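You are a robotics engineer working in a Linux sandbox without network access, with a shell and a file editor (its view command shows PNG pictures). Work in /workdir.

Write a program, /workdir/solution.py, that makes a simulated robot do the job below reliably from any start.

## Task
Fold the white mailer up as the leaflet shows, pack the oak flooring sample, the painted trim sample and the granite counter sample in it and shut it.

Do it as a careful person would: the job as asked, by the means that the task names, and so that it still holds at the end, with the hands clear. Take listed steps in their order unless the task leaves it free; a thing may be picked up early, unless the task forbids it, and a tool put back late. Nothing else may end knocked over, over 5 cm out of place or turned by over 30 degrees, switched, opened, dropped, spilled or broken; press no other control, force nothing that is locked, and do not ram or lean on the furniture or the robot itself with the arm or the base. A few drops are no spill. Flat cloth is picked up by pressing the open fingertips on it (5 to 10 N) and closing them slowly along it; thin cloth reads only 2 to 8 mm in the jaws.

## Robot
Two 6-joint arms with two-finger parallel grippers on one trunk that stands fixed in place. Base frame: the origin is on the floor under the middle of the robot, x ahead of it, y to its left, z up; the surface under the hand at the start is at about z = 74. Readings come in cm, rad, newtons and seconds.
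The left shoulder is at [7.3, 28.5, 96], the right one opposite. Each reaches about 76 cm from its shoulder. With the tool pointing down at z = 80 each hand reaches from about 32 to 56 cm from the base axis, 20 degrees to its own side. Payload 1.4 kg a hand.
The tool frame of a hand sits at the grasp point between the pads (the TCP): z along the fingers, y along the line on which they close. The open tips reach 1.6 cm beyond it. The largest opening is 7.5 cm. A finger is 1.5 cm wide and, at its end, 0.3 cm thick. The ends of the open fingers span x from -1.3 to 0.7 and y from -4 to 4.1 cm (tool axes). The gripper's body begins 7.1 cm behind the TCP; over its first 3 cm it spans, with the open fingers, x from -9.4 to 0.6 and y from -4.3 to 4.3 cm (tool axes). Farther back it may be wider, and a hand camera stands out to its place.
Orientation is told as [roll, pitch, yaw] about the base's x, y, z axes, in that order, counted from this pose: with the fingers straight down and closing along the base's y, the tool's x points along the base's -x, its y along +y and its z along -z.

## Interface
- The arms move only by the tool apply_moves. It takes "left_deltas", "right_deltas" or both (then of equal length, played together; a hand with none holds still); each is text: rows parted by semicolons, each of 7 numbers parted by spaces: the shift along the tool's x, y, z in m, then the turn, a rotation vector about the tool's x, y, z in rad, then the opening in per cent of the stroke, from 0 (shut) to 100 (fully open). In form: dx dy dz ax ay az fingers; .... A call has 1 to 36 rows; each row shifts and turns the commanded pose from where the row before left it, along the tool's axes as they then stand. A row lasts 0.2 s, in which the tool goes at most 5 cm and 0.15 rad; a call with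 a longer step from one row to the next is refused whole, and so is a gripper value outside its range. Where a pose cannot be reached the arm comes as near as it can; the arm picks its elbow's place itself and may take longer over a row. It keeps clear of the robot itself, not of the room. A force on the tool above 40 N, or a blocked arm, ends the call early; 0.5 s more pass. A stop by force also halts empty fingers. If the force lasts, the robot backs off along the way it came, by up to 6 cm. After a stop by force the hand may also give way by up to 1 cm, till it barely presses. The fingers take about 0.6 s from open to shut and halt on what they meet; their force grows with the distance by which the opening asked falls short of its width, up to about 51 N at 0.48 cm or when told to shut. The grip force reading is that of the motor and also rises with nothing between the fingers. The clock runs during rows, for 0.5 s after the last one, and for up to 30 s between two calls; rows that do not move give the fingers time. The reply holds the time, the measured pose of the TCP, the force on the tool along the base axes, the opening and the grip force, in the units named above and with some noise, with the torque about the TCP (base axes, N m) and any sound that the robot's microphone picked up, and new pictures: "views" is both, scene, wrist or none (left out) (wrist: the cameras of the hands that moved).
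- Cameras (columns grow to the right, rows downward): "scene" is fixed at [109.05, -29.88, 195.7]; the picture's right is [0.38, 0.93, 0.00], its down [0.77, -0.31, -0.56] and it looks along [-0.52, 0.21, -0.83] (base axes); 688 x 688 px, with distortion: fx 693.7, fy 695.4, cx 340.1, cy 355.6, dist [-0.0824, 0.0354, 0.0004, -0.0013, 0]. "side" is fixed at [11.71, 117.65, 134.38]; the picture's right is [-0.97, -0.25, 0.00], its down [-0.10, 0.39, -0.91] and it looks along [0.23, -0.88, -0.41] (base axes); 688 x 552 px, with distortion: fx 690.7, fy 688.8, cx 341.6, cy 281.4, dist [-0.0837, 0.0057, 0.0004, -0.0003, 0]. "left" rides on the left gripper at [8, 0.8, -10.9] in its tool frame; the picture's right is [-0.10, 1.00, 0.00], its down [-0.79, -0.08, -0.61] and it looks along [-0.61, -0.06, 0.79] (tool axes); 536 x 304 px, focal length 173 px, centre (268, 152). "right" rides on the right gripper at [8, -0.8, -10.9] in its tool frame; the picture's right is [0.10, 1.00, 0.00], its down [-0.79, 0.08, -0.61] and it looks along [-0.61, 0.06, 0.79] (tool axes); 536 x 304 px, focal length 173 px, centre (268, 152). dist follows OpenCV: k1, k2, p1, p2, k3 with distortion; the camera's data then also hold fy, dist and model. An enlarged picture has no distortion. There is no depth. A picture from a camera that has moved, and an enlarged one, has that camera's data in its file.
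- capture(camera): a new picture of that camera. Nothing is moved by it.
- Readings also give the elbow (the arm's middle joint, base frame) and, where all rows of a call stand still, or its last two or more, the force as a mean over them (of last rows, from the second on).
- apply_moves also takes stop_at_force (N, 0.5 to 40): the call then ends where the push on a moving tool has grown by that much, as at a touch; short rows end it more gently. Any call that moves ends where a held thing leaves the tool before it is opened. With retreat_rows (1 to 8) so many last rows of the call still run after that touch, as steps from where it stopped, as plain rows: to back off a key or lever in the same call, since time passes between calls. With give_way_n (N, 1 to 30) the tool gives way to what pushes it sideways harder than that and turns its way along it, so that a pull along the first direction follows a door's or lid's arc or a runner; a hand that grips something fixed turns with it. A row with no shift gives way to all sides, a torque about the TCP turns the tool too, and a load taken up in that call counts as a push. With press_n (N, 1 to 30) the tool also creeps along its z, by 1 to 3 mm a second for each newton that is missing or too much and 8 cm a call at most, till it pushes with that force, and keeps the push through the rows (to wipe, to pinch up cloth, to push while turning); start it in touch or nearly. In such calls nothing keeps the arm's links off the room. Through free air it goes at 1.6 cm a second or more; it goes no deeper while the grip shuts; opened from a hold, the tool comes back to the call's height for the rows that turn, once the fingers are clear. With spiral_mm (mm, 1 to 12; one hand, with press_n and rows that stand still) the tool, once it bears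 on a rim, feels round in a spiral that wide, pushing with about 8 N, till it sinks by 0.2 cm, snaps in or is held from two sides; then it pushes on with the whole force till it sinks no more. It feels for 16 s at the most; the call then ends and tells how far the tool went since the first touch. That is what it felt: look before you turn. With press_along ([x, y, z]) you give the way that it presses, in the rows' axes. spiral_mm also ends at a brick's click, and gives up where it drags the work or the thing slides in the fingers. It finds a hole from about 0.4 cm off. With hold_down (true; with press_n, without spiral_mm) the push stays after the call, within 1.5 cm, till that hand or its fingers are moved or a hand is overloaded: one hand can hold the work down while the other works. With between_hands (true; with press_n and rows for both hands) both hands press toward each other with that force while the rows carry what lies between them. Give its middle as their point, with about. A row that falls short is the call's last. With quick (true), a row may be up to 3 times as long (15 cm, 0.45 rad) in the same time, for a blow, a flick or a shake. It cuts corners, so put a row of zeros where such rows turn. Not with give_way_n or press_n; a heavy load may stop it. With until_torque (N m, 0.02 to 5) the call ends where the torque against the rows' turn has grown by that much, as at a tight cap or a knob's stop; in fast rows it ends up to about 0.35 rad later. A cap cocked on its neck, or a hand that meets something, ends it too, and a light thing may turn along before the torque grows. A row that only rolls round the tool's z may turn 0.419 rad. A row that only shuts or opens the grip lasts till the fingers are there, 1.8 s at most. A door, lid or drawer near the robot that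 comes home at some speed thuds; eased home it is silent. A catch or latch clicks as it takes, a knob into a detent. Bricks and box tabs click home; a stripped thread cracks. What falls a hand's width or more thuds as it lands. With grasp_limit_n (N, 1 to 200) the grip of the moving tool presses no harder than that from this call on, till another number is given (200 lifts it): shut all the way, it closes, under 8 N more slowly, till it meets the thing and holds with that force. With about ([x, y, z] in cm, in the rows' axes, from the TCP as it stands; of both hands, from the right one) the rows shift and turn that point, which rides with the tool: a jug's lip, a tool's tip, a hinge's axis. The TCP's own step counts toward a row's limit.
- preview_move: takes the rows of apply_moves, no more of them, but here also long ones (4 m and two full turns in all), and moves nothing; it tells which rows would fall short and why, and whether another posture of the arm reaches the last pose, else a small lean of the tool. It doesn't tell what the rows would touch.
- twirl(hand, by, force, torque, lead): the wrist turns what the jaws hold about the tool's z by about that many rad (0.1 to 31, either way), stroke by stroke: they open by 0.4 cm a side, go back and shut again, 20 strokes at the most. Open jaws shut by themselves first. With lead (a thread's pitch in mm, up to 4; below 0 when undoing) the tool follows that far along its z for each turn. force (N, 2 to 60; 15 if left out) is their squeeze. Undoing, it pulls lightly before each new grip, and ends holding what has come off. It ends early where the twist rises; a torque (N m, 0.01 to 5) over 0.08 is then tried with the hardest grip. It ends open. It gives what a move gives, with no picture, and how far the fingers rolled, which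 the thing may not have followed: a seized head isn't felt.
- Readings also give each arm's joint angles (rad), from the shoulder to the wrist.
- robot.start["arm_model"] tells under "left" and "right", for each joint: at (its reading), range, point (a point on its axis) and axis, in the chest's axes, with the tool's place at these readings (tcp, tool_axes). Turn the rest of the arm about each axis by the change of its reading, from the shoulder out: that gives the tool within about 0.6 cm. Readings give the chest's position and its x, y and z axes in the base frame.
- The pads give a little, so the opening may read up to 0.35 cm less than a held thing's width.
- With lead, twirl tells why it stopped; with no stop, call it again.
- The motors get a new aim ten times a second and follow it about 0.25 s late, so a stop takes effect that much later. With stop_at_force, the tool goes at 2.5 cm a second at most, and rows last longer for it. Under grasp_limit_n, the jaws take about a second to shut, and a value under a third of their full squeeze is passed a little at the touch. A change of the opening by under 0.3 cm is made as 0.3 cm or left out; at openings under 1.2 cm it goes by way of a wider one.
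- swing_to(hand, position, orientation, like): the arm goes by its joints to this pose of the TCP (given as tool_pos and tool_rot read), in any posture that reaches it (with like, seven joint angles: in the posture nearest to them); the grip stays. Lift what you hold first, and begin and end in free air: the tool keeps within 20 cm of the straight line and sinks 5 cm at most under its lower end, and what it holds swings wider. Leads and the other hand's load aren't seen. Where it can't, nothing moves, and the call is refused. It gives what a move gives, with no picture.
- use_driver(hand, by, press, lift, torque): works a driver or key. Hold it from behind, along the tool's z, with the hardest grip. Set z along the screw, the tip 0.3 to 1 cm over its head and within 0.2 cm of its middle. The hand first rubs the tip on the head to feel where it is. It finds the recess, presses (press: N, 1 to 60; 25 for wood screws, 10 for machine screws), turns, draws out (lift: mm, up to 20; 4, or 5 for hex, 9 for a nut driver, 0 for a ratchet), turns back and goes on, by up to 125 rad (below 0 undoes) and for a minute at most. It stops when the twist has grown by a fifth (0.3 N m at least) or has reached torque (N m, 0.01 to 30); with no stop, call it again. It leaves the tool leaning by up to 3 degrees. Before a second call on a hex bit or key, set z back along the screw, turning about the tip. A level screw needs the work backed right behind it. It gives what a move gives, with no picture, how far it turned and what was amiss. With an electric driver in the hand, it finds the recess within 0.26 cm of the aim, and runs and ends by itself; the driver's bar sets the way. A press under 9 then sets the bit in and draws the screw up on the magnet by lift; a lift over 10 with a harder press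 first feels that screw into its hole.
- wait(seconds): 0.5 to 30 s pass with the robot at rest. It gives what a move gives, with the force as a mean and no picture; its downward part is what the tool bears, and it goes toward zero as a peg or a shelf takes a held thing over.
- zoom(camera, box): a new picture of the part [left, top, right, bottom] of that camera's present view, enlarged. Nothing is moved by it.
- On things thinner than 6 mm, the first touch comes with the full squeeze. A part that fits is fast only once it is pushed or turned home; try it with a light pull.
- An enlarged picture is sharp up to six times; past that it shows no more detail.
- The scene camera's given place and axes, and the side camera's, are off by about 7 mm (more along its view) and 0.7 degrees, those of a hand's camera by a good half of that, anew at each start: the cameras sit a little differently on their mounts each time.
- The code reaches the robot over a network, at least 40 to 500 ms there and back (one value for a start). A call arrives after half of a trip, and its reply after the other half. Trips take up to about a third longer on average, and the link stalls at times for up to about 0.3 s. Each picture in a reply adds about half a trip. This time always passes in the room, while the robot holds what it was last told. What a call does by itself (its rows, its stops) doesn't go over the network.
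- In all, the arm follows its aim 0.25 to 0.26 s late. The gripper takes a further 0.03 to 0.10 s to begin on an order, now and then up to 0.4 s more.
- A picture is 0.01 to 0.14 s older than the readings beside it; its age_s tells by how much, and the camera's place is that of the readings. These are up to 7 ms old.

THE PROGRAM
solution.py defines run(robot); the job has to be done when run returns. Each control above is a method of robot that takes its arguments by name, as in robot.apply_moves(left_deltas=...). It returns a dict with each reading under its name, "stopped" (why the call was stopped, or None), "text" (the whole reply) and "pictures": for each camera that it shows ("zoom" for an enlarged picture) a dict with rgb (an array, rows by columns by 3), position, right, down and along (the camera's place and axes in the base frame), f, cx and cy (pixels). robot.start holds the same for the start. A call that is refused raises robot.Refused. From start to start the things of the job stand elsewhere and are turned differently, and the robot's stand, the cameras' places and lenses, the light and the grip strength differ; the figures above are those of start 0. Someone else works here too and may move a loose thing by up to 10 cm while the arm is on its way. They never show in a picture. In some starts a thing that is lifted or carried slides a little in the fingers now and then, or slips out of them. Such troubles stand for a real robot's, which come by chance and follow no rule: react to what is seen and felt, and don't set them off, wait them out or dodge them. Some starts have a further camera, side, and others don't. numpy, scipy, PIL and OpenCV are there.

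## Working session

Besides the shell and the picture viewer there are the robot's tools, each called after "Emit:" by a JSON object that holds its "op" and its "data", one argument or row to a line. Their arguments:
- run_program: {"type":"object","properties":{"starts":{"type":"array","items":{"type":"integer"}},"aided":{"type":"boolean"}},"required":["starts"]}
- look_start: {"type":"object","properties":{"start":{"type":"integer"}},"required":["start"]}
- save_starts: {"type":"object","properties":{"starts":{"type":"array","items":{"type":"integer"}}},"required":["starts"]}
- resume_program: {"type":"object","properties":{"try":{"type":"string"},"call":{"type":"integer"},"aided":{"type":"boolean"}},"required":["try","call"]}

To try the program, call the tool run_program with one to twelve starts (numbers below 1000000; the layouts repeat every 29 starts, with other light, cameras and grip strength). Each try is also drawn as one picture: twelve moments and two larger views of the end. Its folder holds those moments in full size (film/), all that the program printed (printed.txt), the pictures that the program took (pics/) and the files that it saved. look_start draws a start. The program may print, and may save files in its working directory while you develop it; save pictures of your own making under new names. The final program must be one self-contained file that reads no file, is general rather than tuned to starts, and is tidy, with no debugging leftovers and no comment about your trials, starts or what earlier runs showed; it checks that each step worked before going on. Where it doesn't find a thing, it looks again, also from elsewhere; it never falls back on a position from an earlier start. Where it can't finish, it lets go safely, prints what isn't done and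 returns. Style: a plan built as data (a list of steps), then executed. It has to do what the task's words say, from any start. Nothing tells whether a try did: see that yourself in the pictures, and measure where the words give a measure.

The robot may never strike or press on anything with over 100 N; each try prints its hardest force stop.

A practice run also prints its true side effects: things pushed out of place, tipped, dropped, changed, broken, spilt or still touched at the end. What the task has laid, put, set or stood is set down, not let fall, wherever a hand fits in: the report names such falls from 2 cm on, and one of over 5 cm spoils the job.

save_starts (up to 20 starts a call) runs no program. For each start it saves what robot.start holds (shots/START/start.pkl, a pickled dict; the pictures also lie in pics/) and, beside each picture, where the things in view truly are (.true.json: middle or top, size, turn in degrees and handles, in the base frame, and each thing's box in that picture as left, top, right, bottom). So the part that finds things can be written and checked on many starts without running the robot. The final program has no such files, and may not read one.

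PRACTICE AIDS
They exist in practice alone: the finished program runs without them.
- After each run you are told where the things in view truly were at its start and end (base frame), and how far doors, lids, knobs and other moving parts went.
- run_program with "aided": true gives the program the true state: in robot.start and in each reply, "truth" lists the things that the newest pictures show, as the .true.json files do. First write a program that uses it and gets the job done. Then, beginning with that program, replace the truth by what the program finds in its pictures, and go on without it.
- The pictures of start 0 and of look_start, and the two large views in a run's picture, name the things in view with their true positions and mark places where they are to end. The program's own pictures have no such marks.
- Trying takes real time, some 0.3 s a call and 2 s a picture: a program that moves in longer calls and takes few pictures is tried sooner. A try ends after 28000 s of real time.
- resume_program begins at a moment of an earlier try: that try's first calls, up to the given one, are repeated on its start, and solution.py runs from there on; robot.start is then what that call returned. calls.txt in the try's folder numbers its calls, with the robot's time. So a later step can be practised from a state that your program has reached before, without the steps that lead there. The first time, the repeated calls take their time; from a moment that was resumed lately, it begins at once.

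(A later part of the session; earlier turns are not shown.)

```bash
cd /workdir/dev; cat sim.py
```

```text
"""My own rough stand-in for the robot and the blank, for planning motions."""
import sys,os; sys.path.insert(0,os.path.dirname(__file__))
import numpy as np, mujoco, cv2, pickle
from scipy.spatial.transform import Rotation as Rot
from scipy.spatial import ConvexHull
from blank import PANELS,CARD
from kin import Kin
R0=np.diag([-1.,1,-1]); rv=lambda v:Rot.from_rotvec(v).as_matrix(); logr=lambda R:Rot.from_matrix(R).as_rotvec()
KP=np.array([70,69,63,15.7,12.8,11.2]); KD=np.array([5,5,5,1.2,1.1,.9]); FR=np.array([.3,.7,.65,.14,.12,.07])
HANDS=('left','right'); SIDE={'left':1,'right':-1}
S=lambda v:' '.join('%.6f'%(x/100) for x in np.ravel(v))
def boxv(x0,x1,y0,y1,z0,z1): return np.array([(x,y,z) for x in(x0,x1) for y in(y0,y1) for z in(z0,z1)],float)
def cyl(a,b,r,n=10):
    a,b=np.array(a,float),np.array(b,float); d=(b-a)/np.linalg.norm(b-a); u=np.cross(d,[.3,.5,.81]); u/=np.linalg.norm(u); v=np.cross(d,u)
    return np.array([p+r*(u*np.cos(t)+v*np.sin(t)) for p in(a,b) for t in np.arange(n)*2*np.pi/n])
SAMPLES={'oak flooring sample':((10,5.4,1.6),.06,(120,62,38)),'painted trim sample':((9,5.4,1.6),.045,(110,140,105)),'granite counter sample':((7.6,5,1.6),.164,(110,100,95))}
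GRIPS=('bearL','bearR')
class World:
    def __init__(s,box,samples,edge=26.,mu_card=.4,mu_pad=1.,mu_fin=1.,mu_table=.35):
        s.meshes={}; s.col={}; 
        def G(name,v,col,attr=''):
            s.meshes[name]=np.array(v,float); s.col[name]=col; return '<geom name="%s" type="mesh" mesh="%s" %s/>'%(name,name,attr)
        def arm(h):
            k=h[0]; bit,oth=(2,4) if k=='l' else (4,2); A='contype="%d" conaffinity="1" friction="%.2f .003 .0001" priority="2" mass="%%g"'%(bit,mu_fin); D=(45,45,48)
            J=lambda i,ax:'<joint name="%s%d" axis="%s" armature="%g" damping="%g" frictionloss="%g" solreffriction="0.005 1" solimpfriction="0.99 0.999 0.001"/>'%(k,i,ax,.03 if i<3 else .004,KD[i],FR[i])
            fing=''
            for sg,f in((1,'p'),(-1,'n')):
                M=lambda v:np.array(v,float)*[1,sg,1]; th=lambda z:.3+(1.6-z)*.29
                sec=lambda z,x0,y0=.06:[(x0,y0,z),(.55,y0,z),(x0,th(z)*.6,z),(.55,th(z),z)]
                fing+='<body name="%s%s" gravcomp="1"><joint name="%s%s" type="slide" axis="0 %d 0" range="0 .0375" armature="1.5" damping="120" solreflimit=".004 1"/>'%(k,f,k,f,sg)
                fing+=G(k+f+'pad',M([(x,y,z) for y in(0,.1) for x,z in((-.6,1.6),(.55,1.6),(.55,-3),(-2.4,-3),(-2.4,-.3))]),D,(A%.005).replace('%.2f .003'%mu_fin,'%.2f .003'%mu_pad)+' condim="4"')
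                fing+=G(k+f+'blade',M(sec(1.6,-.6)+sec(-2.4,-4.8)+sec(-4.4,-6.8)),D,A%.03)
                fing+=G(k+f+'web',M([(x,y,z) for y in(.06,1.3) for x,z in((-4.8,-2.4),(-9.4,-4.4),(-4.8,-4.4))]),D,A%.01)
                fing+=G(k+f+'base',M(boxv(-9.4,.6,.06,2.1,-5.6,-4.4)),D,A%.03)+'</body>'
            hand=G(k+'rail',boxv(-9.4,.6,-4.3,4.3,-7.8,-5.65),D,A%.2)+G(k+'barrel',cyl((-4.43,0,-7.8),(-4.43,0,-13.5),2.9),D,A%.25)+G(k+'motor',boxv(-9.4,-7.3,-1.4,1.4,-11,-7.8),D,A%.03)
            hand+=G(k+'mast',boxv(-1.6,8.4,-.45+.4*SIDE[h],.45+.4*SIDE[h],-12.6,-11.7),D,A%.01)+G(k+'cam',boxv(-1,1,-1,1,-1,1)@rv([0,.66,0])+[8.65,.85*SIDE[h],-11.75],D,A%.02)
            e=Kin.L2*np.array([-np.sin(Kin.BEND),0,np.cos(Kin.BEND)])
            return ('<body name="%sb0" pos="%s" gravcomp="1">'%(k,S([6,30*SIDE[h],96]))+J(0,'0 0 1')+G(k+'sh',cyl((2,-3,0),(2,3,0),3.4),D,A%.5)+
              '<body pos="%s" gravcomp="1">'%S([2,0,0])+J(1,'0 1 0')+G(k+'up',cyl((0,0,0),(0,0,Kin.L1),3),(200,200,205),A%1)+
              '<body pos="%s" gravcomp="1">'%S([0,0,Kin.L1])+J(2,'0 1 0')+G(k+'fore',cyl((-6,0,2),e,2.7),(200,200,205),A%.8)+G(k+'elb',cyl((0,-3.5,0),(0,3.5,0),3.4),D,A%.2)+
              '<body pos="%s" gravcomp="1">'%S(e)+J(3,'0 1 0')+G(k+'w1',cyl((0,-3.3,0),(0,3.3,0),3),D,A%.3)+G(k+'w2',cyl((2.9,0,Kin.L3),(7,0,Kin.L3),3),D,A%.1)+G(k+'w3',boxv(2,5,-2,2,0,Kin.L3),D,A%.1)+
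              '<body pos="%s" gravcomp="1">'%S([0,0,Kin.L3])+J(4,'1 0 0')+G(k+'w4',cyl((0,0,-2.5),(0,0,3.1),2.9),D,A%.3)+
              '<body name="%stool" pos="%s" gravcomp="1">'%(k,S(Kin.TOOL))+J(5,'0 0 1').replace('<joint','<joint pos="%s"'%S(-Kin.TOOL))+hand+fing+'</body>'*6)
        s.len={}
        def panel(n,o0):
            par,o,ax,poly=PANELS[n]; o=np.array([*o,0.]); p=np.array(poly,float)
            x='<body name="%s" pos="%s">'%(n,S(o-o0))
            if par is None: x='<body name="floor" pos="%s" euler="0 0 %g"><joint type="free" name="floor" armature=".002"/>'%(S([box[0],box[1],74+CARD/2]),np.radians(box[2]))
            else:
                a=np.array(ax,float); on=p[np.abs((p-o[:2])@[-a[1],a[0]])<1e-3]@a; s.len[n]=on.max()-on.min()
                x+='<joint name="%s" axis="%g %g 0" range="-2 %g" armature="%g" damping="%g" stiffness="1" solreflimit=".004 1" solimplimit=".99 .999 .001"/>'%(n,*ax,2.47 if n=='front' else 3.002,2e-5*s.len[n],6e-4*s.len[n])
            if 'ear' in n: p[:,0]=np.sign(p[:,0])*np.maximum(np.abs(p[:,0]),np.where(np.abs(p[:,1])>9.1,5.75,5.75)+.25)
            x+=G(n,[(a-o[0],b-o[1],z) for a,b in p for z in(-CARD/2,CARD/2)],(215,200,180),'density="160" contype="1" conaffinity="7" friction="%g .001 .0001"'%mu_card)
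            return x+''.join(panel(c,o) for c in PANELS if PANELS[c][0]==n)+'</body>'
        body=arm('left')+arm('right')+panel('floor',np.zeros(3))
        for n,(x,y,yaw,*z) in samples.items():
            d,m,c=SAMPLES[n]; k=n.split()[0]; body+='<body name="%s" pos="%s" euler="0 0 %g"><freejoint name="%s"/>'%(k,S([x,y,74.8+sum(z)]),np.radians(yaw),k)+G(k,boxv(-1,1,-1,1,-1,1)*d/2,c,'mass="%g" contype="1" conaffinity="7" friction=".45 .002 .0001"'%m)+'</body>'
        st='<geom name="table" type="box" pos="%s" size="%s" contype="1" conaffinity="7" priority="1" friction="%g .001 .0001"/>'%(S([edge+45,-5,72]),S([45,62,2]),mu_table); s.meshes['table']=boxv(-45,45,-62,62,-2,2); s.col['table']=(205,145,80)
        st+=G('beam',boxv(-5,13,-38,38,85,91.5),(30,30,33),'contype="1" conaffinity="1"')+G('leaflet',[(edge+47+dx+t,y,z) for dx,z in((0,74),(9,100)) for t in(0,.5) for y in(0,45)],(220,215,205),'contype="1" conaffinity="7"')
        ex=''.join('<exclude body1="%s" body2="%s"/>'%(a+k,b+k) for k in'LR' for a,b in(('outer','inner'),))+''.join('<exclude body1="floor" body2="inner%s"/>'%k for k in 'LR')
        xml='<mujoco><compiler angle="radian"/><option timestep=".002" integrator="implicitfast" cone="elliptic" impratio="20"><flag multiccd="enable"/></option><default><geom solref=".005 1" solimp=".99 .999 .0003"/></default><asset>'+''.join('<mesh name="%s" vertex="%s"/>'%(n,S(v)) for n,v in s.meshes.items() if n!='table')+'</asset><worldbody>'+st+body+'</worldbody><contact>'+ex+'</contact><equality>'+''.join('<joint joint1="%sp" joint2="%sn" solref=".004 1" solimp=".99 .999 .001"/>'%(k,k) for k in'lr')+''.join('<weld name="%s%s" body1="%stool" body2="%s" active="false" solref=".005 1" solimp=".9999 .9999 .001" torquescale=".3"/>'%(k,n,k,n) for k in 'lr' for n in GRIPS)+'</equality></mujoco>'
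        s.m=m=mujoco.MjModel.from_xml_string(xml); s.d=mujoco.MjData(m); s.faces={}
        for n,v in s.meshes.items():
            h=ConvexHull(v); F={}
            for e,t in zip(h.equations,h.simplices): F.setdefault(tuple(np.round(e,3)),set()).update(t)
            out=[]
            for e,idx in F.items():
                p=v[list(idx)]; c=p.mean(0); u=(p[0]-c); w=np.cross(e[:3],u); out.append((np.array(e[:3]),p[np.argsort(np.arctan2((p-c)@w,(p-c)@u))]))
            s.faces[n]=out
    def pose(s,n):
        g=s.m.geom(n)
        if n=='table': return s.d.geom_xpos[g.id]*100,np.eye(3)
        b=g.bodyid[0]; return s.d.xpos[b]*100,s.d.xmat[b].reshape(3,3)
    def draw(s,pos,C,f,W,H,cx=None,cy=None,lines=True):
        cx=W/2 if cx is None else cx; cy=H/2 if cy is None else cy
        im=np.zeros((H,W,3),'u1'); im[:]=(120,100,85); zb=np.zeros((H,W),'f4'); L=np.array([.35,.25,.9])
        for n,F in s.faces.items():
            p,R=s.pose(n); A=C.T@R; t=C.T@(p-pos)
            for nr,v in F:
                q=v@A.T+t; nc=A@nr; d=nc@q[0]
                if d>=-1e-4 or q[:,2].max()<1.5: continue
                if q[:,2].min()<1.5:
                    o=[]
                    for a,b in zip(q,np.roll(q,-1,0)):
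                        if a[2]>=1.5: o.append(a)
                        if (a[2]-1.5)*(b[2]-1.5)<0: o.append(a+(b-a)*(1.5-a[2])/(b[2]-a[2]))
                    q=np.array(o)
                u=q[:,:2]/q[:,2:]*f+[cx,cy]; x0,y0=np.maximum(np.floor(u.min(0)),0).astype(int); x1,y1=np.minimum(np.ceil(u.max(0))+1,[W,H]).astype(int)
                if x1<=x0 or y1<=y0: continue
                mk=np.zeros((y1-y0,x1-x0),'u1'); pts=np.round((u-[x0,y0])*16).astype('i4'); cv2.fillConvexPoly(mk,pts,1,8,4)
                if lines: cv2.polylines(mk,[pts],True,2,1,8,4)
                iz=(nc[0]*(np.arange(x0,x1)-cx)[None]/f+nc[1]*(np.arange(y0,y1)-cy)[:,None]/f+nc[2])/d; iz=np.minimum(iz,1/q[:,2].min())
                k=(mk>0)&(iz>zb[y0:y1,x0:x1]); zb[y0:y1,x0:x1][k]=iz[k]; c=np.array(s.col[n],float)
                if n in PANELS and abs(nr[2])<.5: c=np.array([95.,65,40])
                if lines and c[0]<50: c=c*2.2 if n[0]=='l' else c*[2.6,2,2]
                c=c*(.62+.38*((R@nr)@L))
                im[y0:y1,x0:x1][k]=c; im[y0:y1,x0:x1][k&(mk==2)]=c*.55
        return im
class Refused(Exception): pass
class Robot:
    Refused=Refused
    def __init__(s,box=(38,0,0),samples=None,edge=26.,seed=0,err=0.,crease=.75,pics=False,**kw):
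        if samples is None: samples={'oak flooring sample':(48,36,30),'painted trim sample':(52,-35,100),'granite counter sample':(38,-38,10)}
        s.w=World(box,samples,edge,**kw); s.m,s.d=m,d=s.w.m,s.w.d; i=m.joint('floor').dofadr[0]; m.dof_armature[i:i+3]=.15; m.dof_armature[i+3:i+6]=.001; mujoco.mj_setConst(m,d); s.rng=rng=np.random.default_rng(seed); s.K={h:Kin(SIDE[h]) for h in HANDS}; s.names=list(samples); s.pics=pics
        s.qi={h:np.array([m.joint(h[0]+str(i)).qposadr[0] for i in range(6)]) for h in HANDS}; s.vi={h:np.array([m.joint(h[0]+str(i)).dofadr[0] for i in range(6)]) for h in HANDS}
        s.fq={h:[m.joint(h[0]+f).qposadr[0] for f in'pn'] for h in HANDS}; s.fv={h:[m.joint(h[0]+f).dofadr[0] for f in'pn'] for h in HANDS}
        s.off={h:err*rng.normal(size=6)*np.radians([.3,.3,.4,.8,.6,.8]) for h in HANDS}; s.mount={h:(err*rng.normal(size=3)*.2,err*rng.normal(size=3)*.004) for h in HANDS}
        s.cmd={'left':(np.array([27,0.,95]),R0),'right':(np.array([27,-28.,99]),R0)}; s.aim={h:s.K[h].ik(*s.cmd[h])[0] for h in HANDS}; s.servo={h:s.aim[h].copy() for h in HANDS}
        s.g={h:7.5 for h in HANDS}; s.gs=dict(s.g); s.lim={h:35. for h in HANDS}
        for h in HANDS: d.qpos[s.qi[h]]=s.aim[h]+s.off[h]; d.qpos[s.fq[h]]=.0375
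        s.cn=list(s.w.len); s.cj=np.array([m.joint(n).id for n in s.cn]); s.cq=m.jnt_qposadr[s.cj]; s.cl=np.array([s.w.len[n] for n in s.cn]); n=len(s.cn)
        s.org=np.zeros(n); s.sg=np.ones(n); s.set=np.zeros(n); s.emax=np.zeros(n); s.Mc=crease; s.locked=set(); s.sounds=[]; s.film=[]; s.every=0; s.hits={}; s.near={}; s.calls=0
        s.own={h:[m.geom(g).id for g in s.w.meshes if g[0]==h[0] and m.geom(g).contype[0] in(2,4) and g[1:] not in('sh','up','elb','ppad','npad')] for h in HANDS}
        mujoco.mj_forward(m,d); s.tick(10); s.start=s.reply('both')
    STATE='cmd aim servo g gs lim org sg set emax locked'.split()
    def save(s): return pickle.dumps(({k:getattr(s,k) for k in s.STATE},s.d.qpos.copy(),s.d.time))
    def load(s,b):
        a,q,t=pickle.loads(b); s.__dict__.update(a); s.d.qpos[:]=q; s.d.time=t; mujoco.mj_forward(s.m,s.d); s.tick(2)
    def angles(s): return dict(zip(s.cn,np.degrees(s.d.qpos[s.cq])))
    def tick(s,n=1):
        m,d=s.m,s.d
        for _ in range(n):
            th=np.degrees(d.qpos[s.cq]); rest=s.org+s.sg*s.set; fl=s.sg*(th-rest)<-8; s.org[fl]=rest[fl]; s.sg[fl]*=-1; s.set[fl]=0
            e=s.sg*(th-s.org); s.set=np.where(e>8,np.maximum(s.set,np.minimum(.5*e-1,e-8)),s.set); s.set+=np.where((e>8)&(s.set<.6*e),(.6*e-s.set)*.02/4,0); s.emax=np.maximum(s.emax,np.abs(th))
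            k=s.Mc*s.cl/np.maximum(10,.5*s.emax)*57.3/100; rest=s.org+s.sg*s.set; A=dict(zip(s.cn,th))
            for c in'LR':
                if c not in s.locked and A['outer'+c]>82 and A['top'+c]+A['inner'+c]+A['outer'+c]>265 and A['top'+c]>75: s.locked.add(c); s.sounds.append('a click')
                if c in s.locked:
                    for n in('outer','top','inner'): i=s.cn.index(n+c); k[i]=4; rest[i]=90
            m.jnt_stiffness[s.cj]=k; m.qpos_spring[s.cq]=np.radians(rest)
            for h in HANDS: s.servo[h]+=(s.aim[h]-s.servo[h])*.14; s.gs[h]+=np.clip(s.g[h]-s.gs[h],-.25,.25)
            for h in HANDS:
                w=d.qpos[s.fq[h]].sum()*100
                for n in GRIPS:
                    e=m.equality(h[0]+n).id
                    if s.gs[h]>.4: d.eq_active[e]=0
                    elif not d.eq_active[e] and .2<w<.4 and s.gs[h]<.01 and s.lim[h]>20:
                        T=s.touching()
                        if T.get((h[0]+'ppad',n),0)>10 and T.get((h[0]+'npad',n),0)>10:
                            a,b=m.body(h[0]+'tool').id,m.body(n).id; Ra,Rb=d.xmat[a].reshape(3,3),d.xmat[b].reshape(3,3)
                            m.eq_data[e,:3]=Rb.T@(d.xpos[a]-d.xpos[b]); m.eq_data[e,3:6]=0; m.eq_data[e,6:10]=np.roll(Rot.from_matrix(Ra.T@Rb).as_quat(),1); d.eq_active[e]=1
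            welded={h:any(d.eq_active[m.equality(h[0]+n).id] for n in GRIPS) for h in HANDS}
            for _ in range(5):
                for h in HANDS:
                    d.qfrc_applied[s.vi[h]]=KP*(s.servo[h]+s.off[h]-d.qpos[s.qi[h]]); w=d.qpos[s.fq[h]].sum()*100
                    d.qfrc_applied[s.fv[h]]=np.clip(106*(s.gs[h]-w-(.5 if s.gs[h]<.01 else 0)),-(3 if welded[h] else s.lim[h]),51)
                mujoco.mj_step(m,d,2)
            if s.every and int(d.time/s.every)!=int((d.time-.02)/s.every): s.snap()
    def snap(s,tag=''): s.film.append((s.d.time,tag,s.d.qpos.copy()))
    def touching(s):
        out={}; f=np.zeros(6)
        for i,c in enumerate(s.d.contact):
            a,b=(s.m.geom(g).name for g in c.geom); ra,rb=(s.m.geom_contype[g]>1 for g in c.geom)
            if ra or rb or 'leaflet' in(a,b) or 'beam' in(a,b):
                mujoco.mj_contactForce(s.m,s.d,i,f); k=(a,b) if ra else (b,a); out[k]=out.get(k,0)+f[0]
        return out
    def gap(s,moving=HANDS):
        '''smallest gaps: hand-hand, hand-elbow, hand-beam; a moving arm at its commanded pose, the other as it stands'''
        best={'hh':(6,'',''),'el':(16,'',''),'beam':(6,'','')}; B=s.m.geom('beam').id; X=s.d.geom_xpos; rb=s.m.geom_rbound; q0=s.d.qpos.copy()
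        for h in (*moving,None):
            s.d.qpos[:]=q0
            if h: s.d.qpos[s.qi[h]]=s.aim[h]
            mujoco.mj_kinematics(s.m,s.d)
            P=[('hh',a,b) for a in s.own['left'] for b in s.own['right']]+[('beam',a,B) for k in HANDS for a in s.own[k]]+[('el',a,s.m.geom(o+n).id) for k,o in zip(HANDS,'rl') for a in s.own[k] for n in('up','elb') if s.m.geom(a).name[1:]!='fore']
            for lo,k,a,b in sorted((((X[a][0]-rb[a])*100-13 if b==B else (np.linalg.norm(X[a]-X[b])-rb[a]-rb[b])*100),k,a,b) for k,a,b in P):
                if lo<best[k][0]:
                    x=s.dist(s.m.geom(a).name,s.m.geom(b).name)
                    if x<best[k][0]: best[k]=(float(round(x,1)),s.m.geom(a).name,s.m.geom(b).name)
        return best
    def dist(s,a,b):
        from scipy.optimize import nnls
        A,B=(s.w.meshes[n]@s.w.pose(n)[1].T+s.w.pose(n)[0] for n in(a,b)); c=A.mean(0); M=np.vstack([np.hstack([(A-c).T,(c-B).T]),1e3*np.r_[np.ones(len(A)),np.zeros(len(B))],1e3*np.r_[np.zeros(len(A)),np.ones(len(B))]])
        return nnls(M,np.array([0,0,0,1e3,1e3]))[1]
    def read(s,h): q=s.d.qpos[s.qi[h]]-s.off[h]; return q,*s.K[h].fk(q)
    def force(s,h):
        q,p,R=s.read(h); J=s.K[h].jac(q,p); J[:3]/=100; t=KP*(s.servo[h]-q)-KD*s.d.qvel[s.vi[h]]; return -np.linalg.solve(J@J.T+1e-4*np.eye(6),J@t)
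    def truth(s):
        p,R=s.w.pose('floor'); T=[{'name':'white mailer','centre':list(p),'yaw':np.degrees(np.arctan2(R[1,0],R[0,0]))-90,'tilt':np.degrees(np.arccos(min(1,R[2,2])))}]
        N={'fear':'front ear','bear':'back ear','outer':'outer wall','top':'wall top','inner':'inner wall','wing':'lid wing','front':'front wall','back':'back wall','lid':'lid','tuck':'tuck flap'}
        for n,a in s.angles().items(): T.append({'name':'white mailer '+(N[n] if n in N else {'L':'left ','R':'right '}[n[-1]]+N[n[:-1]]),'now':a})
        for n in s.names: p,R=s.w.pose(n.split()[0]); T.append({'name':n,'centre':list(p),'yaw':np.degrees(np.arctan2(R[1,0],R[0,0])),'size':SAMPLES[n][0]})
        return T
    def camera(s,name):
        if name in HANDS:
            k=SIDE[name]; c=np.array([8,.8*k,-10.9]); C=np.array([[-.1*k,1,0],[-.79,-.08*k,-.61],[-.61,-.06*k,.79]]).T; C=Rot.from_matrix(C).as_matrix()
            _,p,R=s.read(name); pt,Rt=s.w.pose(name[0]+'rail'); dp,dr=s.mount[name]; nom=(p+R@c,R@C); tr=(pt+Rt@(c+dp),Rt@rv(dr)@C); f,W,H=173,536,304
        else:
            pos=np.array([20,95,140.]); al=np.array([40,0,74])-pos; al/=np.linalg.norm(al); r=np.cross(al,[0,0,1]); r/=np.linalg.norm(r); nom=tr=(pos,np.c_[r,np.cross(al,r),al]); f,W,H=690,688,552
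        return nom,tr,f,W,H
    def picture(s,name,box=None):
        nom,tr,f,W,H=s.camera(name); cx,cy=W/2,H/2
        if box is not None: k=min(W/(box[2]-box[0]),H/(box[3]-box[1])); f*=k; cx=(cx-box[0])*k; cy=(cy-box[1])*k; W,H=int((box[2]-box[0])*k),int((box[3]-box[1])*k)
        rgb=cv2.resize(s.w.draw(*tr,2*f,2*W,2*H,2*cx+.5,2*cy+.5,False),(W,H),interpolation=cv2.INTER_AREA) if s.pics else np.zeros((H,W,3),'u1')
        return dict(rgb=rgb,position=nom[0],right=nom[1][:,0],down=nom[1][:,1],along=nom[1][:,2],f=f,cx=cx,cy=cy)
    def reply(s,views=None,stopped=None,**ex):
        s.calls+=1; r={'t':round(s.d.time,1),'stopped':stopped,'text':' '.join(s.sounds)+''.join('\n%s: %s short by 0.3 cm'%x for x in ex.items()),'pictures':{},'truth':s.truth(),**ex}; s.sounds=[]
        for h in HANDS:
            q,p,R=s.read(h); F=s.force(h); k=-SIDE[h]; w=s.d.qpos[s.fq[h]].sum()*100
            r.update({h+'_tool_pos':list(np.round(p,2)),h+'_tool_rot':list(Rot.from_matrix(R@R0).as_euler('xyz')),h+'_force':[round(float(x),1) for x in F[:3]],h+'_wrist_torque':list(F[3:]),h+'_gripper_width':round(float(w),2),h+'_gripper_force':float(abs(s.d.qfrc_applied[s.fv[h][0]])),h+'_joint angles':[k*q[0],q[1],0,q[2],q[3],k*q[4]+np.pi/2,k*q[5]]})
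        for c in{'both':('scene','side','left','right'),'scene':('scene','side'),'wrist':HANDS}.get(views,()): r['pictures'][c]=s.picture(c)
        return r
    def apply_moves(s,left_deltas=None,right_deltas=None,views=None,stop_at_force=None,grasp_limit_n=None,quick=False):
        rows={h:np.array([r.split() for r in t.split(';')],float) for h,t in(('left',left_deltas),('right',right_deltas)) if t}; n=len(next(iter(rows.values()))); k=3 if quick else 1
        for h,r in rows.items():
            if len(r)!=n or n>36 or np.linalg.norm(r[:,:3],axis=1).max()>.0501*k or np.linalg.norm(r[:,3:6],axis=1).max()>.1501*k or r[:,6].min()<0 or r[:,6].max()>100: raise Refused('bad rows')
            if grasp_limit_n: s.lim[h]=min(35,grasp_limit_n)
        s.tick(12); ex={}; stopped=None; F0={h:s.force(h)[:3] for h in rows}
        for i in range(n):
            a={h:s.cmd[h] for h in rows}; N=10
            if stop_at_force: N=max(10,int(max(np.linalg.norm(r[i,:3]) for r in rows.values())*100/2.5/.02))
            for j in range(1,N+1):
                for h,r in rows.items():
                    p,R=a[h]; p=p+R@r[i,:3]*100*j/N; R=R@rv(r[i,3:6]*j/N); q,mg=s.K[h].ik(p,R); s.cmd[h]=(p,R); s.g[h]=r[i,6]*.075
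                    if mg<0: ex[h+' hand out of reach, approached as far as the arm can']='row %d q %s margin %.2f'%(i+1,np.round(q,2),mg); q=np.clip(q,s.K[h].lo,s.K[h].hi)
                    s.aim[h]=q
                s.tick()
                if j%5==0:
                    for h in rows:
                        F=s.force(h)[:3]; u=a[h][1]@rows[h][i,:3]; u=u/(np.linalg.norm(u)+1e-9)
                        if np.linalg.norm(F)>46 or (stop_at_force and -(F-F0[h])@u>stop_at_force): stopped='force %s %.0f'%(h,np.linalg.norm(F))
                    if stopped: break
            for k,v in s.touching().items(): s.hits[k]=max(s.hits.get(k,0),v)
            for k,g in (s.gap(tuple(rows)) if os.environ.get('GAP','1')=='1' else {}).items():
                if g[1] and g[0]<s.near.get(k,(99,))[0]: s.near[k]=(*g,round(s.d.time,1))
            if ex: break
            if stopped:
                for h in rows: s.cmd[h]=s.read(h)[1:]; s.aim[h]=s.read(h)[0]
                break
            if all(np.abs(r[i,:6]).max()<1e-7 for r in rows.values()):
                for _ in range(40):
                    if all(abs(s.g[h]-s.gs[h])<.01 for h in rows): break
                    s.tick()
        for h in rows:
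            if any(k.startswith(h) for k in ex): s.cmd[h]=s.K[h].fk(s.aim[h])
        s.tick(25); return s.reply(views,stopped,**ex)
    def wait(s,seconds): s.tick(int(seconds/.02)); return s.reply()
    def capture(s,camera): s.tick(10); r={k:v for k,v in s.reply().items() if not k.startswith(HANDS)}; r['pictures'][camera]=s.picture(camera); return r
    def zoom(s,camera,box): s.tick(10); r={k:v for k,v in s.reply().items() if not k.startswith(HANDS)}; r['pictures']['zoom']=s.picture(camera,box); return r
    def sheet(s,views=((-60,25),),cols=4,size=420,span=44,film=None,at=(0,0,6),out='/workdir/pics/m.png'):
        q0=s.d.qpos.copy(); ims=[]
        for t,tag,q in film or s.film:
            s.d.qpos[:]=q; mujoco.mj_kinematics(s.m,s.d); p,R=s.w.pose('floor'); c=p+R@np.array(at,float)
            for az,el in views:
                az,el=np.radians([az,el]); al=-np.array([-np.cos(az)*np.cos(el),-np.sin(az)*np.cos(el),np.sin(el)]); r=np.cross(al,[0,0,1]); r/=np.linalg.norm(r)
                keep=s.w.faces; s.w.faces={k:v for k,v in keep.items() if k not in('beam','leaflet') and k[1:] not in('sh','up','elb','fore')}
                im=s.w.draw(c-150*al,np.c_[r,np.cross(al,r),al],size*150/span,size,int(size*.8))[...,::-1].copy(); s.w.faces=keep
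                cv2.putText(im,'%.1f %s'%(t,tag),(3,14),0,.5,(0,255,255),1); ims.append(im)
        while len(ims)%cols: ims.append(ims[0]*0)
        cv2.imwrite(out,np.vstack([np.hstack(ims[i:i+cols]) for i in range(0,len(ims),cols)])); s.d.qpos[:]=q0; mujoco.mj_forward(s.m,s.d)
if __name__=='__main__':
    import time; r=Robot(pics=True); t=time.time(); r.wait(5); print('5s in',time.time()-t,r.d.ncon,r.reply()['left_tool_pos']); r.snap(); r.sheet(views=((-60,25),(0,40)),cols=2,size=700,span=90)
    t=time.time(); r.capture('left'); print(time.time()-t)
```

```bash
cd /workdir; ls runs runs/018_start25 runs/018_start25/pics | head -120; cat runs/018_start25/log.txt | cut -c1-200 | head -150
```

```text
runs:
003_start0
004_start0
005_start7
006_start7
007_start7
008_start14
008_start24
008_start3
008_start7
009_start10
009_start24
009_start25
009_start3
009_start7
010_start10
010_start2
010_start3
010_start4
010_start7
011_start17
011_start24
011_start25
011_start3
011_start7
011_start9
012_start17
012_start24
012_start25
012_start7
012_start9
013_start17
013_start24
013_start7
013_start9
014_start17
014_start24
014_start25
014_start7
014_start9
015_start17
015_start24
015_start25
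015_start4
015_start7
015_start9
016_start17
016_start24
016_start36
016_start4
016_start7
016_start9
017_start17
017_start24
017_start25
017_start4
017_start7
017_start9
018_start2
018_start24
018_start25
018_start28
018_start4
018_start7
018_start9

runs/018_start25:
calls.txt
film
film.png
log.txt
pics
printed.txt
rec.pkl
s00.png
s01.png
s02.png
s03.png
s04.png
s05.png
s06.png
s07.png
s08.png
s09.png
s10.png
s11.png
s12.png
s13.png
s14.png
s15.png
s16.png
s17.png
s18.png
s19.png
s20.png
s21.png
s22.png
s23.png
s24.png
s25.png
s26.png
s27.png
s28.png
s29.png
s30.png
s31.png
s32.png
s33.png
s34.png
s35.png
s36.png
s37.png
s38.png
s39.png
s40.png
s41.png
s42.png
s43.png
s44.png
s45.png
start 25 [39.4  3.9 -9. ]
== slide_to [array([36.,  1., -3.])] call 0
0 slid         t9 [36.6  1.7 -3. ] tilt 0  
         l tip [-2.1 11.9  4.5] gap 0.00 F [ 2. -1. -2.] r tip [ -2.1 -13.5   4.5] gap 0.00 F [ 1.  1. -1.]
== lift_front_wall [1, True, 0, 0, 76] call 6
      TOP 76: 61.9 [-1.5 -0.3 -0. ] [37.1  1.7 -5. ]
1 front lifted t22 [37.1  1.7 -5. ] tilt 0 fw=28 
         l tip [-6.2  3.9  9.6] gap 2.51 F [ 1. -1. -1.] r tip [ 3.8 -2.1 -0.1] gap 0.00 F [ 2. -1. 23.]
== fold_front_wall [1] call 14
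2 front over   t38 [37.1  1.7 -5. ] tilt 0 fw=117 lfe=3 
         l tip [-5.1  6.8  1. ] gap 0.00 F [-5. -1.  5.] r tip [ 4.2 -4.3 -0.1] gap 0.00 F [ 1. -0. 21.]
3 front folded t39 [37.1  1.7 -5. ] tilt 0 fw=69 
         l tip [-5.1  5.6 10.7] gap 0.00 F [ 1. -1. -2.] r tip [ 4.2 -4.3 -0.1] gap 0.00 F [ 1. -1. 22.]
== fold_front_ear [1] call 24
4 wall held    t50 [38.5  2.  -9. ] tilt 1 fw=83 lfe=-1 
         l tip [-10.5  11.2   4. ] gap 0.00 F [-1. -1.  0.] r tip [-6.  -6.7  5.2] gap 0.28 F [2. 1. 7.]
5 front ear    t56 [ 38.8   1.4 -11. ] tilt 0 lfe=86 
         l tip [-3.  12.6 10.3] gap 0.00 F [ 3. -1. -1.] r tip [-6.1 -6.5  5.2] gap 0.28 F [1. 0. 6.]
6 released     t58 [ 39.5   1.6 -12. ] tilt 0 fw=69 
         l tip [-3.9 12.2 10.3] gap 0.00 F [-0.  1. -0.] r tip [-6.  -6.4 10.4] gap 2.98 F [-0. -0. -4.]
== fold_front_ear [-1] call 33
7 wall held    t65 [40.6  1.9 -8. ] tilt 0 fw=83 lfe=82 
         l tip [-5.9  6.3  4.8] gap 0.28 F [ 2. -2.  7.] r tip [-10.  -12.1   3.7] gap 0.00 F [-0.  1.  1.]
8 front ear    t71 [41.   2.2 -6. ] tilt 0 rfe=84 
         l tip [-5.9  6.3  4.8] gap 0.28 F [ 1. -1.  6.] r tip [ -3.2 -12.2  10. ] gap 0.00 F [ 5.  2. -1.]
9 released     t73 [41.9  2.3 -6. ] tilt 0 fw=69 
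         l tip [-5.8  6.2 10.7] gap 2.98 F [-1. -1. -2.] r tip [ -4.1 -12.3  10. ] gap 0.00 F [2. 1. 0.]
== slide_to [array([36.,  1., -3.])] call 42
10 slid         t81 [37.1  1.2 -3. ] tilt 0  
         l tip [-2.6 12.5  4.4] gap 0.00 F [ 0.  0. -2.] r tip [ -2.5 -13.1   4.3] gap 0.00 F [ 1.  0. -2.]
== lift_back_ear [1] call 48
      pre [-0.21 -0.38  0.02] [ 1.  0. -1.] F [-6. 10.  3.]
11 ear lifted   t93 [37.1  1.2 -3. ] tilt 0 lbe=26 
         l tip [8.3 8.2 7.8] gap 5.15 F [ 2. -2. -2.] r tip [ 3.9 -6.2 -0. ] gap 0.00 F [ 1. -0. 23.]
== fold_back_ear [1] call 55
12 ear folded   t102 [37.1  1.2 -4. ] tilt 0 lbe=88 
         l tip [8.6 8.9 8.8] gap 0.00 F [ 0. -0. -2.] r tip [ 4.  -6.1 -0. ] gap 0.00 F [ 2. -1. 23.]
== lift_inner_wall [1] call 60
      pre [-0.17  0.07 -0.01] [ 1.  0. -0.] F [-2. 11.  4.]
13 inner lifted t112 [37.1  1.2 -4. ] tilt 0 lwt=4 liw=14 
         l tip [ 2.1 17.6  9.5] gap 6.04 F [ 1. -1. -1.] r tip [ 4.  -6.1 -0. ] gap 0.00 F [ 1. -1. 23.]
== lift_back_ear [-1] call 66
      pre [ 0.02 -0.39 -0.06] [ 1. -0. -1.] F [-2.  9.  3.]
14 ear lifted   t125 [37.2  1.2 -4. ] tilt 0 rbe=11 
         l tip [3.5 5.9 0.1] gap 0.00 F [ 1. -0. 22.] r tip [ 8.7 -8.   7.6] gap 4.87 F [ 7.  4. -1.]
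== lift_back_ear [-1] call 73
15 ear lifted   t133 [37.2  1.3 -4. ] tilt 0 rbe=33 
         l tip [3.5 5.8 0.1] gap 0.00 F [ 1.  0. 20.] r tip [ 8.3 -8.6  7.7] gap 5.08 F [ 7.  4. -1.]
== fold_back_ear [-1] call 79
16 ear folded   t141 [37.2  1.3 -3. ] tilt 0 rbe=87 
         l tip [3.6 5.7 0.1] gap 0.00 F [ 2. -0. 22.] r tip [ 8.4 -9.2  8.7] gap 0.00 F [ 3.  1. -2.]
== lift_inner_wall [-1] call 84
      pre [ 0.01  0.15 -0.05] [ 1.  0. -0.] F [2. 7. 4.]
17 inner lifted t152 [37.2  1.3 -3. ] tilt 0 rwt=2 riw=16 
         l tip [3.6 5.7 0.1] gap 0.00 F [ 1.  1. 22.] r tip [  2.4 -17.3   9.3] gap 6.04 F [ 1.  1. -2.]
== raise_back_wall [] call 90
18 over ear     t158 [37.2  1.3 -3. ] tilt 0  
         l tip [9.3 9.7 7.7] gap 4.03 F [ 2. -1.  1.] r tip [ -1.6 -13.7   0.2] gap 0.00 F [ 0.  1. 13.]
19 back half    t164 [36.8  1.4 -2. ] tilt 0 bw=41 
         l tip [7.3 8.9 4.4] gap 0.22 F [ 5. -1.  3.] r tip [ -1.4 -13.7   0.2] gap 0.00 F [ 1. -1. 14.]
20 over ear     t167 [36.8  1.4 -2. ] tilt 1  
         l tip [7.2 8.9 4.4] gap 0.22 F [3. 0. 7.] r tip [ 6.6 -9.  10.1] gap 4.00 F [-2. -1.  1.]
21 both         t170 [36.7  1.3 -2. ] tilt 1 rbe=91 
         l tip [7.3 8.9 4.4] gap 0.22 F [ 3. -0.  3.] r tip [ 7.  -9.1  4.2] gap 0.22 F [0. 0. 1.]
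22 left off     t173 [36.8  1.3 -3. ] tilt 1  
         l tip [ 7.4  8.6 12.1] gap 4.00 F [ 0.  0. -3.] r tip [ 7.  -9.   4.2] gap 0.22 F [-0. -1.  1.]
23 back held    t175 [ 37.8   1.5 -10. ] tilt 1 bw=89 lid=-4 rbe=84 
         l tip [ 5.3  9.1 12.1] gap 4.00 F [-0.  0. -1.] r tip [ 3.5 -9.1  3.7] gap 0.22 F [3. 1. 6.]
== roll_side [1] call 112
24 outer up     t187 [ 38.4   1.7 -14. ] tilt 1 lfe=88 low=87 lwt=12 liw=26 rbe=80 
         l tip [-0.4  7.1 12. ] gap 0.00 F [-0.  2. -0.] r tip [ 3.6 -9.1  3.7] gap 0.22 F [ 1. -0.  5.]
25 inner down   t190 [ 38.5   1.7 -14. ] tilt 1 lwt=28 liw=108 
         l tip [1.5 7.8 4.4] gap 4.50 F [1. 0. 1.] r tip [ 3.5 -9.2  3.7] gap 0.22 F [1. 0. 5.]
26 pinched      t193 [ 38.8   1.8 -16. ] tilt 1 lfe=90 lbe=90 low=90 liw=127 rbe=78 
         l tip [1.3 8.4 4.3] gap 2.36 F [-1.  2.  1.] r tip [ 3.5 -9.2  3.7] gap 0.22 F [2. 0. 6.]
== seat_side [1] call 121
27 pushed       t195 [ 38.9   1.7 -16. ] tilt 0 lwt=52 liw=122 
         l tip [1.3 8.8 2.1] gap 1.40 F [-2.  1. 19.] r tip [ 3.4 -9.3  3.7] gap 0.22 F [-2.  0.  7.]
28 pushed 2     t198 [ 38.9   1.7 -16. ] tilt 0 lwt=56 
         l tip [1.  9.  1.5] gap 0.93 F [-8.  5. 31.] r tip [ 3.4 -9.3  3.7] gap 0.22 F [1. 0. 6.]
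== release_back_ear [] call 128
29 ear let go   t201 [ 38.9   1.7 -16. ] tilt 0 lid=-1 lwt=58 
         l tip [1.4 9.1 2.2] gap 0.84 F [-0. -0.  4.] r tip [ 3.7 -8.9 10. ] gap 2.01 F [ 2.  2. -3.]
== roll_side [-1] call 130
30 outer up     t212 [ 39.4   2.1 -14. ] tilt 0  
         l tip [1.4 8.9 2.2] gap 0.84 F [0. 0. 2.] r tip [-0.1 -7.6 11.4] gap 0.00 F [-2. -1.  1.]
31 inner down   t215 [ 39.4   2.  -14. ] tilt 0 row=2 rwt=4 
         l tip [1.3 8.9 2.2] gap 0.84 F [-0.  1.  2.] r tip [ 0.8 -8.3  3. ] gap 4.50 F [-1. -2.  1.]
32 pinched      t220 [ 39.3   2.  -14. ] tilt 0 rfe=88 rbe=91 
         l tip [1.4 8.9 2.2] gap 0.84 F [-0. -0.  2.] r tip [ 1.2 -8.9  3.2] gap 0.28 F [0. 0. 0.]
== seat_side [-1] call 139
33 pushed       t222 [ 39.3   2.  -14. ] tilt 0  
         l tip [1.4 8.9 2.2] gap 0.84 F [0. 0. 0.] r tip [ 1.3 -8.9  1.5] gap 0.28 F [-4.  1. 21.]
34 pushed 2     t224 [ 39.3   2.  -14. ] tilt 0  
         l tip [1.4 8.9 2.1] gap 0.84 F [0. 1. 1.] r tip [ 1.2 -9.   1.3] gap 0.25 F [-5.  0. 28.]
== release_side [1] call 146
35 side let go  t228 [ 39.4   2.  -15. ] tilt 1 lfe=86 lbe=88 low=52 lwt=33 liw=72 
         l tip [-0.3  8.5 11.2] gap 3.04 F [ 6. -2. -1.] r tip [ 1.5 -9.   1.7] gap 0.25 F [-1.  2.  1.]
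== release_side [-1] call 151
36 side let go  t231 [ 39.4   2.3 -13. ] tilt 0 fw=66 rfe=82 rbe=87 riw=24 
         l tip [ 0.1  8.2 11.1] gap 3.04 F [ 2. -2. -0.] r tip [-0.7 -8.8 10. ] gap 2.94 F [ 2.  1. -2.]
== pack ['oak flooring sample', 0] call 156
      oak flooring sample 1 [41.2 39.4 53. ] 25 0.225
37 gripped      t238 [ 39.4   2.3 -13. ] tilt 0  
         l tip [-6.5 36.6  0.6] gap 5.33 F [ 0. -0.  2.] r tip [ -4.3 -25.   13. ] gap 7.44 F [ 1.  1. -0.]
38 over box     t243 [ 39.4   2.3 -13. ] tilt 0 bw=42 
         l tip [ 0.2 -0.2 11.6] gap 5.33 F [-6.  3. -0.] r tip [ -4.3 -25.   13. ] gap 7.44 F [2. 0. 0.]
39 set down     t246 [ 39.4   2.3 -13. ] tilt 0  
         l tip [-0.2 -0.1  1.2] gap 5.33 F [ 3. -1.  5.] r tip [ -4.3 -25.   13. ] gap 7.44 F [ 1. -0. -0.]
40 packed       t251 [ 39.4   2.3 -13. ] tilt 0  
         l tip [-0.8 21.2 11.6] gap 6.11 F [-5. -2.  0.] r tip [ -4.3 -25.   13. ] gap 7.44 F [ 0.  1. -0.]
== pack ['painted trim sample', 1] call 171
      painted trim sample -1 [ 52.7 -32.2 -82. ] 25 0.225
41 gripped      t257 [ 39.4   2.3 -13. ] tilt 0  
         l tip [-4.  25.2 13.5] gap 7.50 F [1. 0. 0.] r tip [ 20.8 -30.8   0.4] gap 5.30 F [ 1. -0.  2.]
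42 over box     t263 [ 39.4   2.3 -13. ] tilt 0  
         l tip [-4.  25.2 13.5] gap 7.50 F [ 1. -1.  0.] r tip [ 0.   0.1 10.8] gap 5.30 F [-6. -4. -1.]
43 set down     t266 [ 39.4   2.3 -13. ] tilt 0  
         l tip [-4.  25.2 13.5] gap 7.50 F [1. 0. 0.] r tip [-0.1  0.   2.4] gap 5.30 F [-1. -0.  4.]
44 packed       t270 [ 39.4   2.3 -13. ] tilt 0  
         l tip [-4.  25.2 13.5] gap 7.50 F [-0.  1. -0.] r tip [ -1.1 -21.   11. ] gap 6.08 F [ 3.  1. -1.]
== pack ['granite counter sample', 2] call 186
      granite counter sample -1 [ 55.4 -20.9 193. ] 25 0.21737148607659834
45 gripped      t280 [ 39.4   2.3 -13. ] tilt 0  
         l tip [-4.  25.1 13.4] gap 7.50 F [ 0. -0. -0.] r tip [ 20.9 -19.2   0.5] gap 4.99 F [-1.  0.  0.]
46 over box     t287 [ 31.7  21.9 -35. ] tilt 0 bw=53 lid=1 low=48 liw=70 rw=2 
         l tip [ 4.4 10.2 13.4] gap 7.50 F [ 0. -1.  0.] r tip [ 17.7 -12.   10.4] gap 4.99 F [-5. -6. -1.]
   call 196 right hand out of reach, approached as far as the arm can: row 16 (row 16: the arm would meet the other arm; short by 0.4 cm and 0.017 rad)
TROUBLE the right hand fell short
    left [ 4.31 10.31 13.32] [ 1.3 -0.2  0.1] [-0.06  0.28  1.86  0.79  0.15  0.67]
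    right [0.57 1.03 1.64] [-2.6 -5.7  0.4] [1.12 1.19 0.82 0.75 0.07 0.15]
47 TROUBLE      t292 [ 25.1  47.  -52. ] tilt 1 bw=31 lid=-1 row=4 rw=-1 
         l tip [24.9  0.9 13.3] gap 7.50 F [ 1. -0.  0.] r tip [ 24.7 -11.1   1.6] gap 4.99 F [-3. -6.  0.]
```

```bash
cd /workdir/dev; cat mont.py; python3 mont.py 018_start25 's2[4-9].png' 3 640; ls ../runs/018_start25/pics | head; ls /workdir/pics | head -30
```

```text
import sys,glob,cv2,numpy as np
d=sorted(glob.glob('/workdir/runs/*'))[-1] if len(sys.argv)<2 or sys.argv[1]=='-' else '/workdir/runs/'+sys.argv[1]
pat=sys.argv[2] if len(sys.argv)>2 else 's[0-9]*.png'
nc=int(sys.argv[3]) if len(sys.argv)>3 else 4
W=int(sys.argv[4]) if len(sys.argv)>4 else 400
fs=sorted(sum((glob.glob(d+'/'+p) for p in pat.split(',')),[]))
ims=[]
for f in fs:
    im=cv2.imread(f); H=int(W*0.8); k=min(W/im.shape[1],H/im.shape[0]); im=cv2.resize(im,None,fx=k,fy=k,interpolation=cv2.INTER_AREA)
    im=(255*(im/255.)**0.8).astype('u1'); o=np.zeros((H,W,3),'u1'); o[:im.shape[0],:im.shape[1]]=im[:H,:W]
    cv2.putText(o,f.split('/')[-1][:-4],(3,16),0,0.55,(0,255,255),2); ims.append(o)
while len(ims)%nc: ims.append(ims[0]*0)
cv2.imwrite('/workdir/pics/m.png',np.vstack([np.hstack(ims[i:i+nc]) for i in range(0,len(ims),nc)])); print(d,len(fs))
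/workdir/runs/018_start25 6
000_left.json
000_left.png
000_right.json
000_right.png
000_scene.json
000_scene.png
000_side.json
000_side.png
004_left.json
004_left.png
a.png
g.png
l.png
m.png
m0.png
m1.png
m2.png
mA.png
mB.png
mC.png
m_008.png
rect0.png
```

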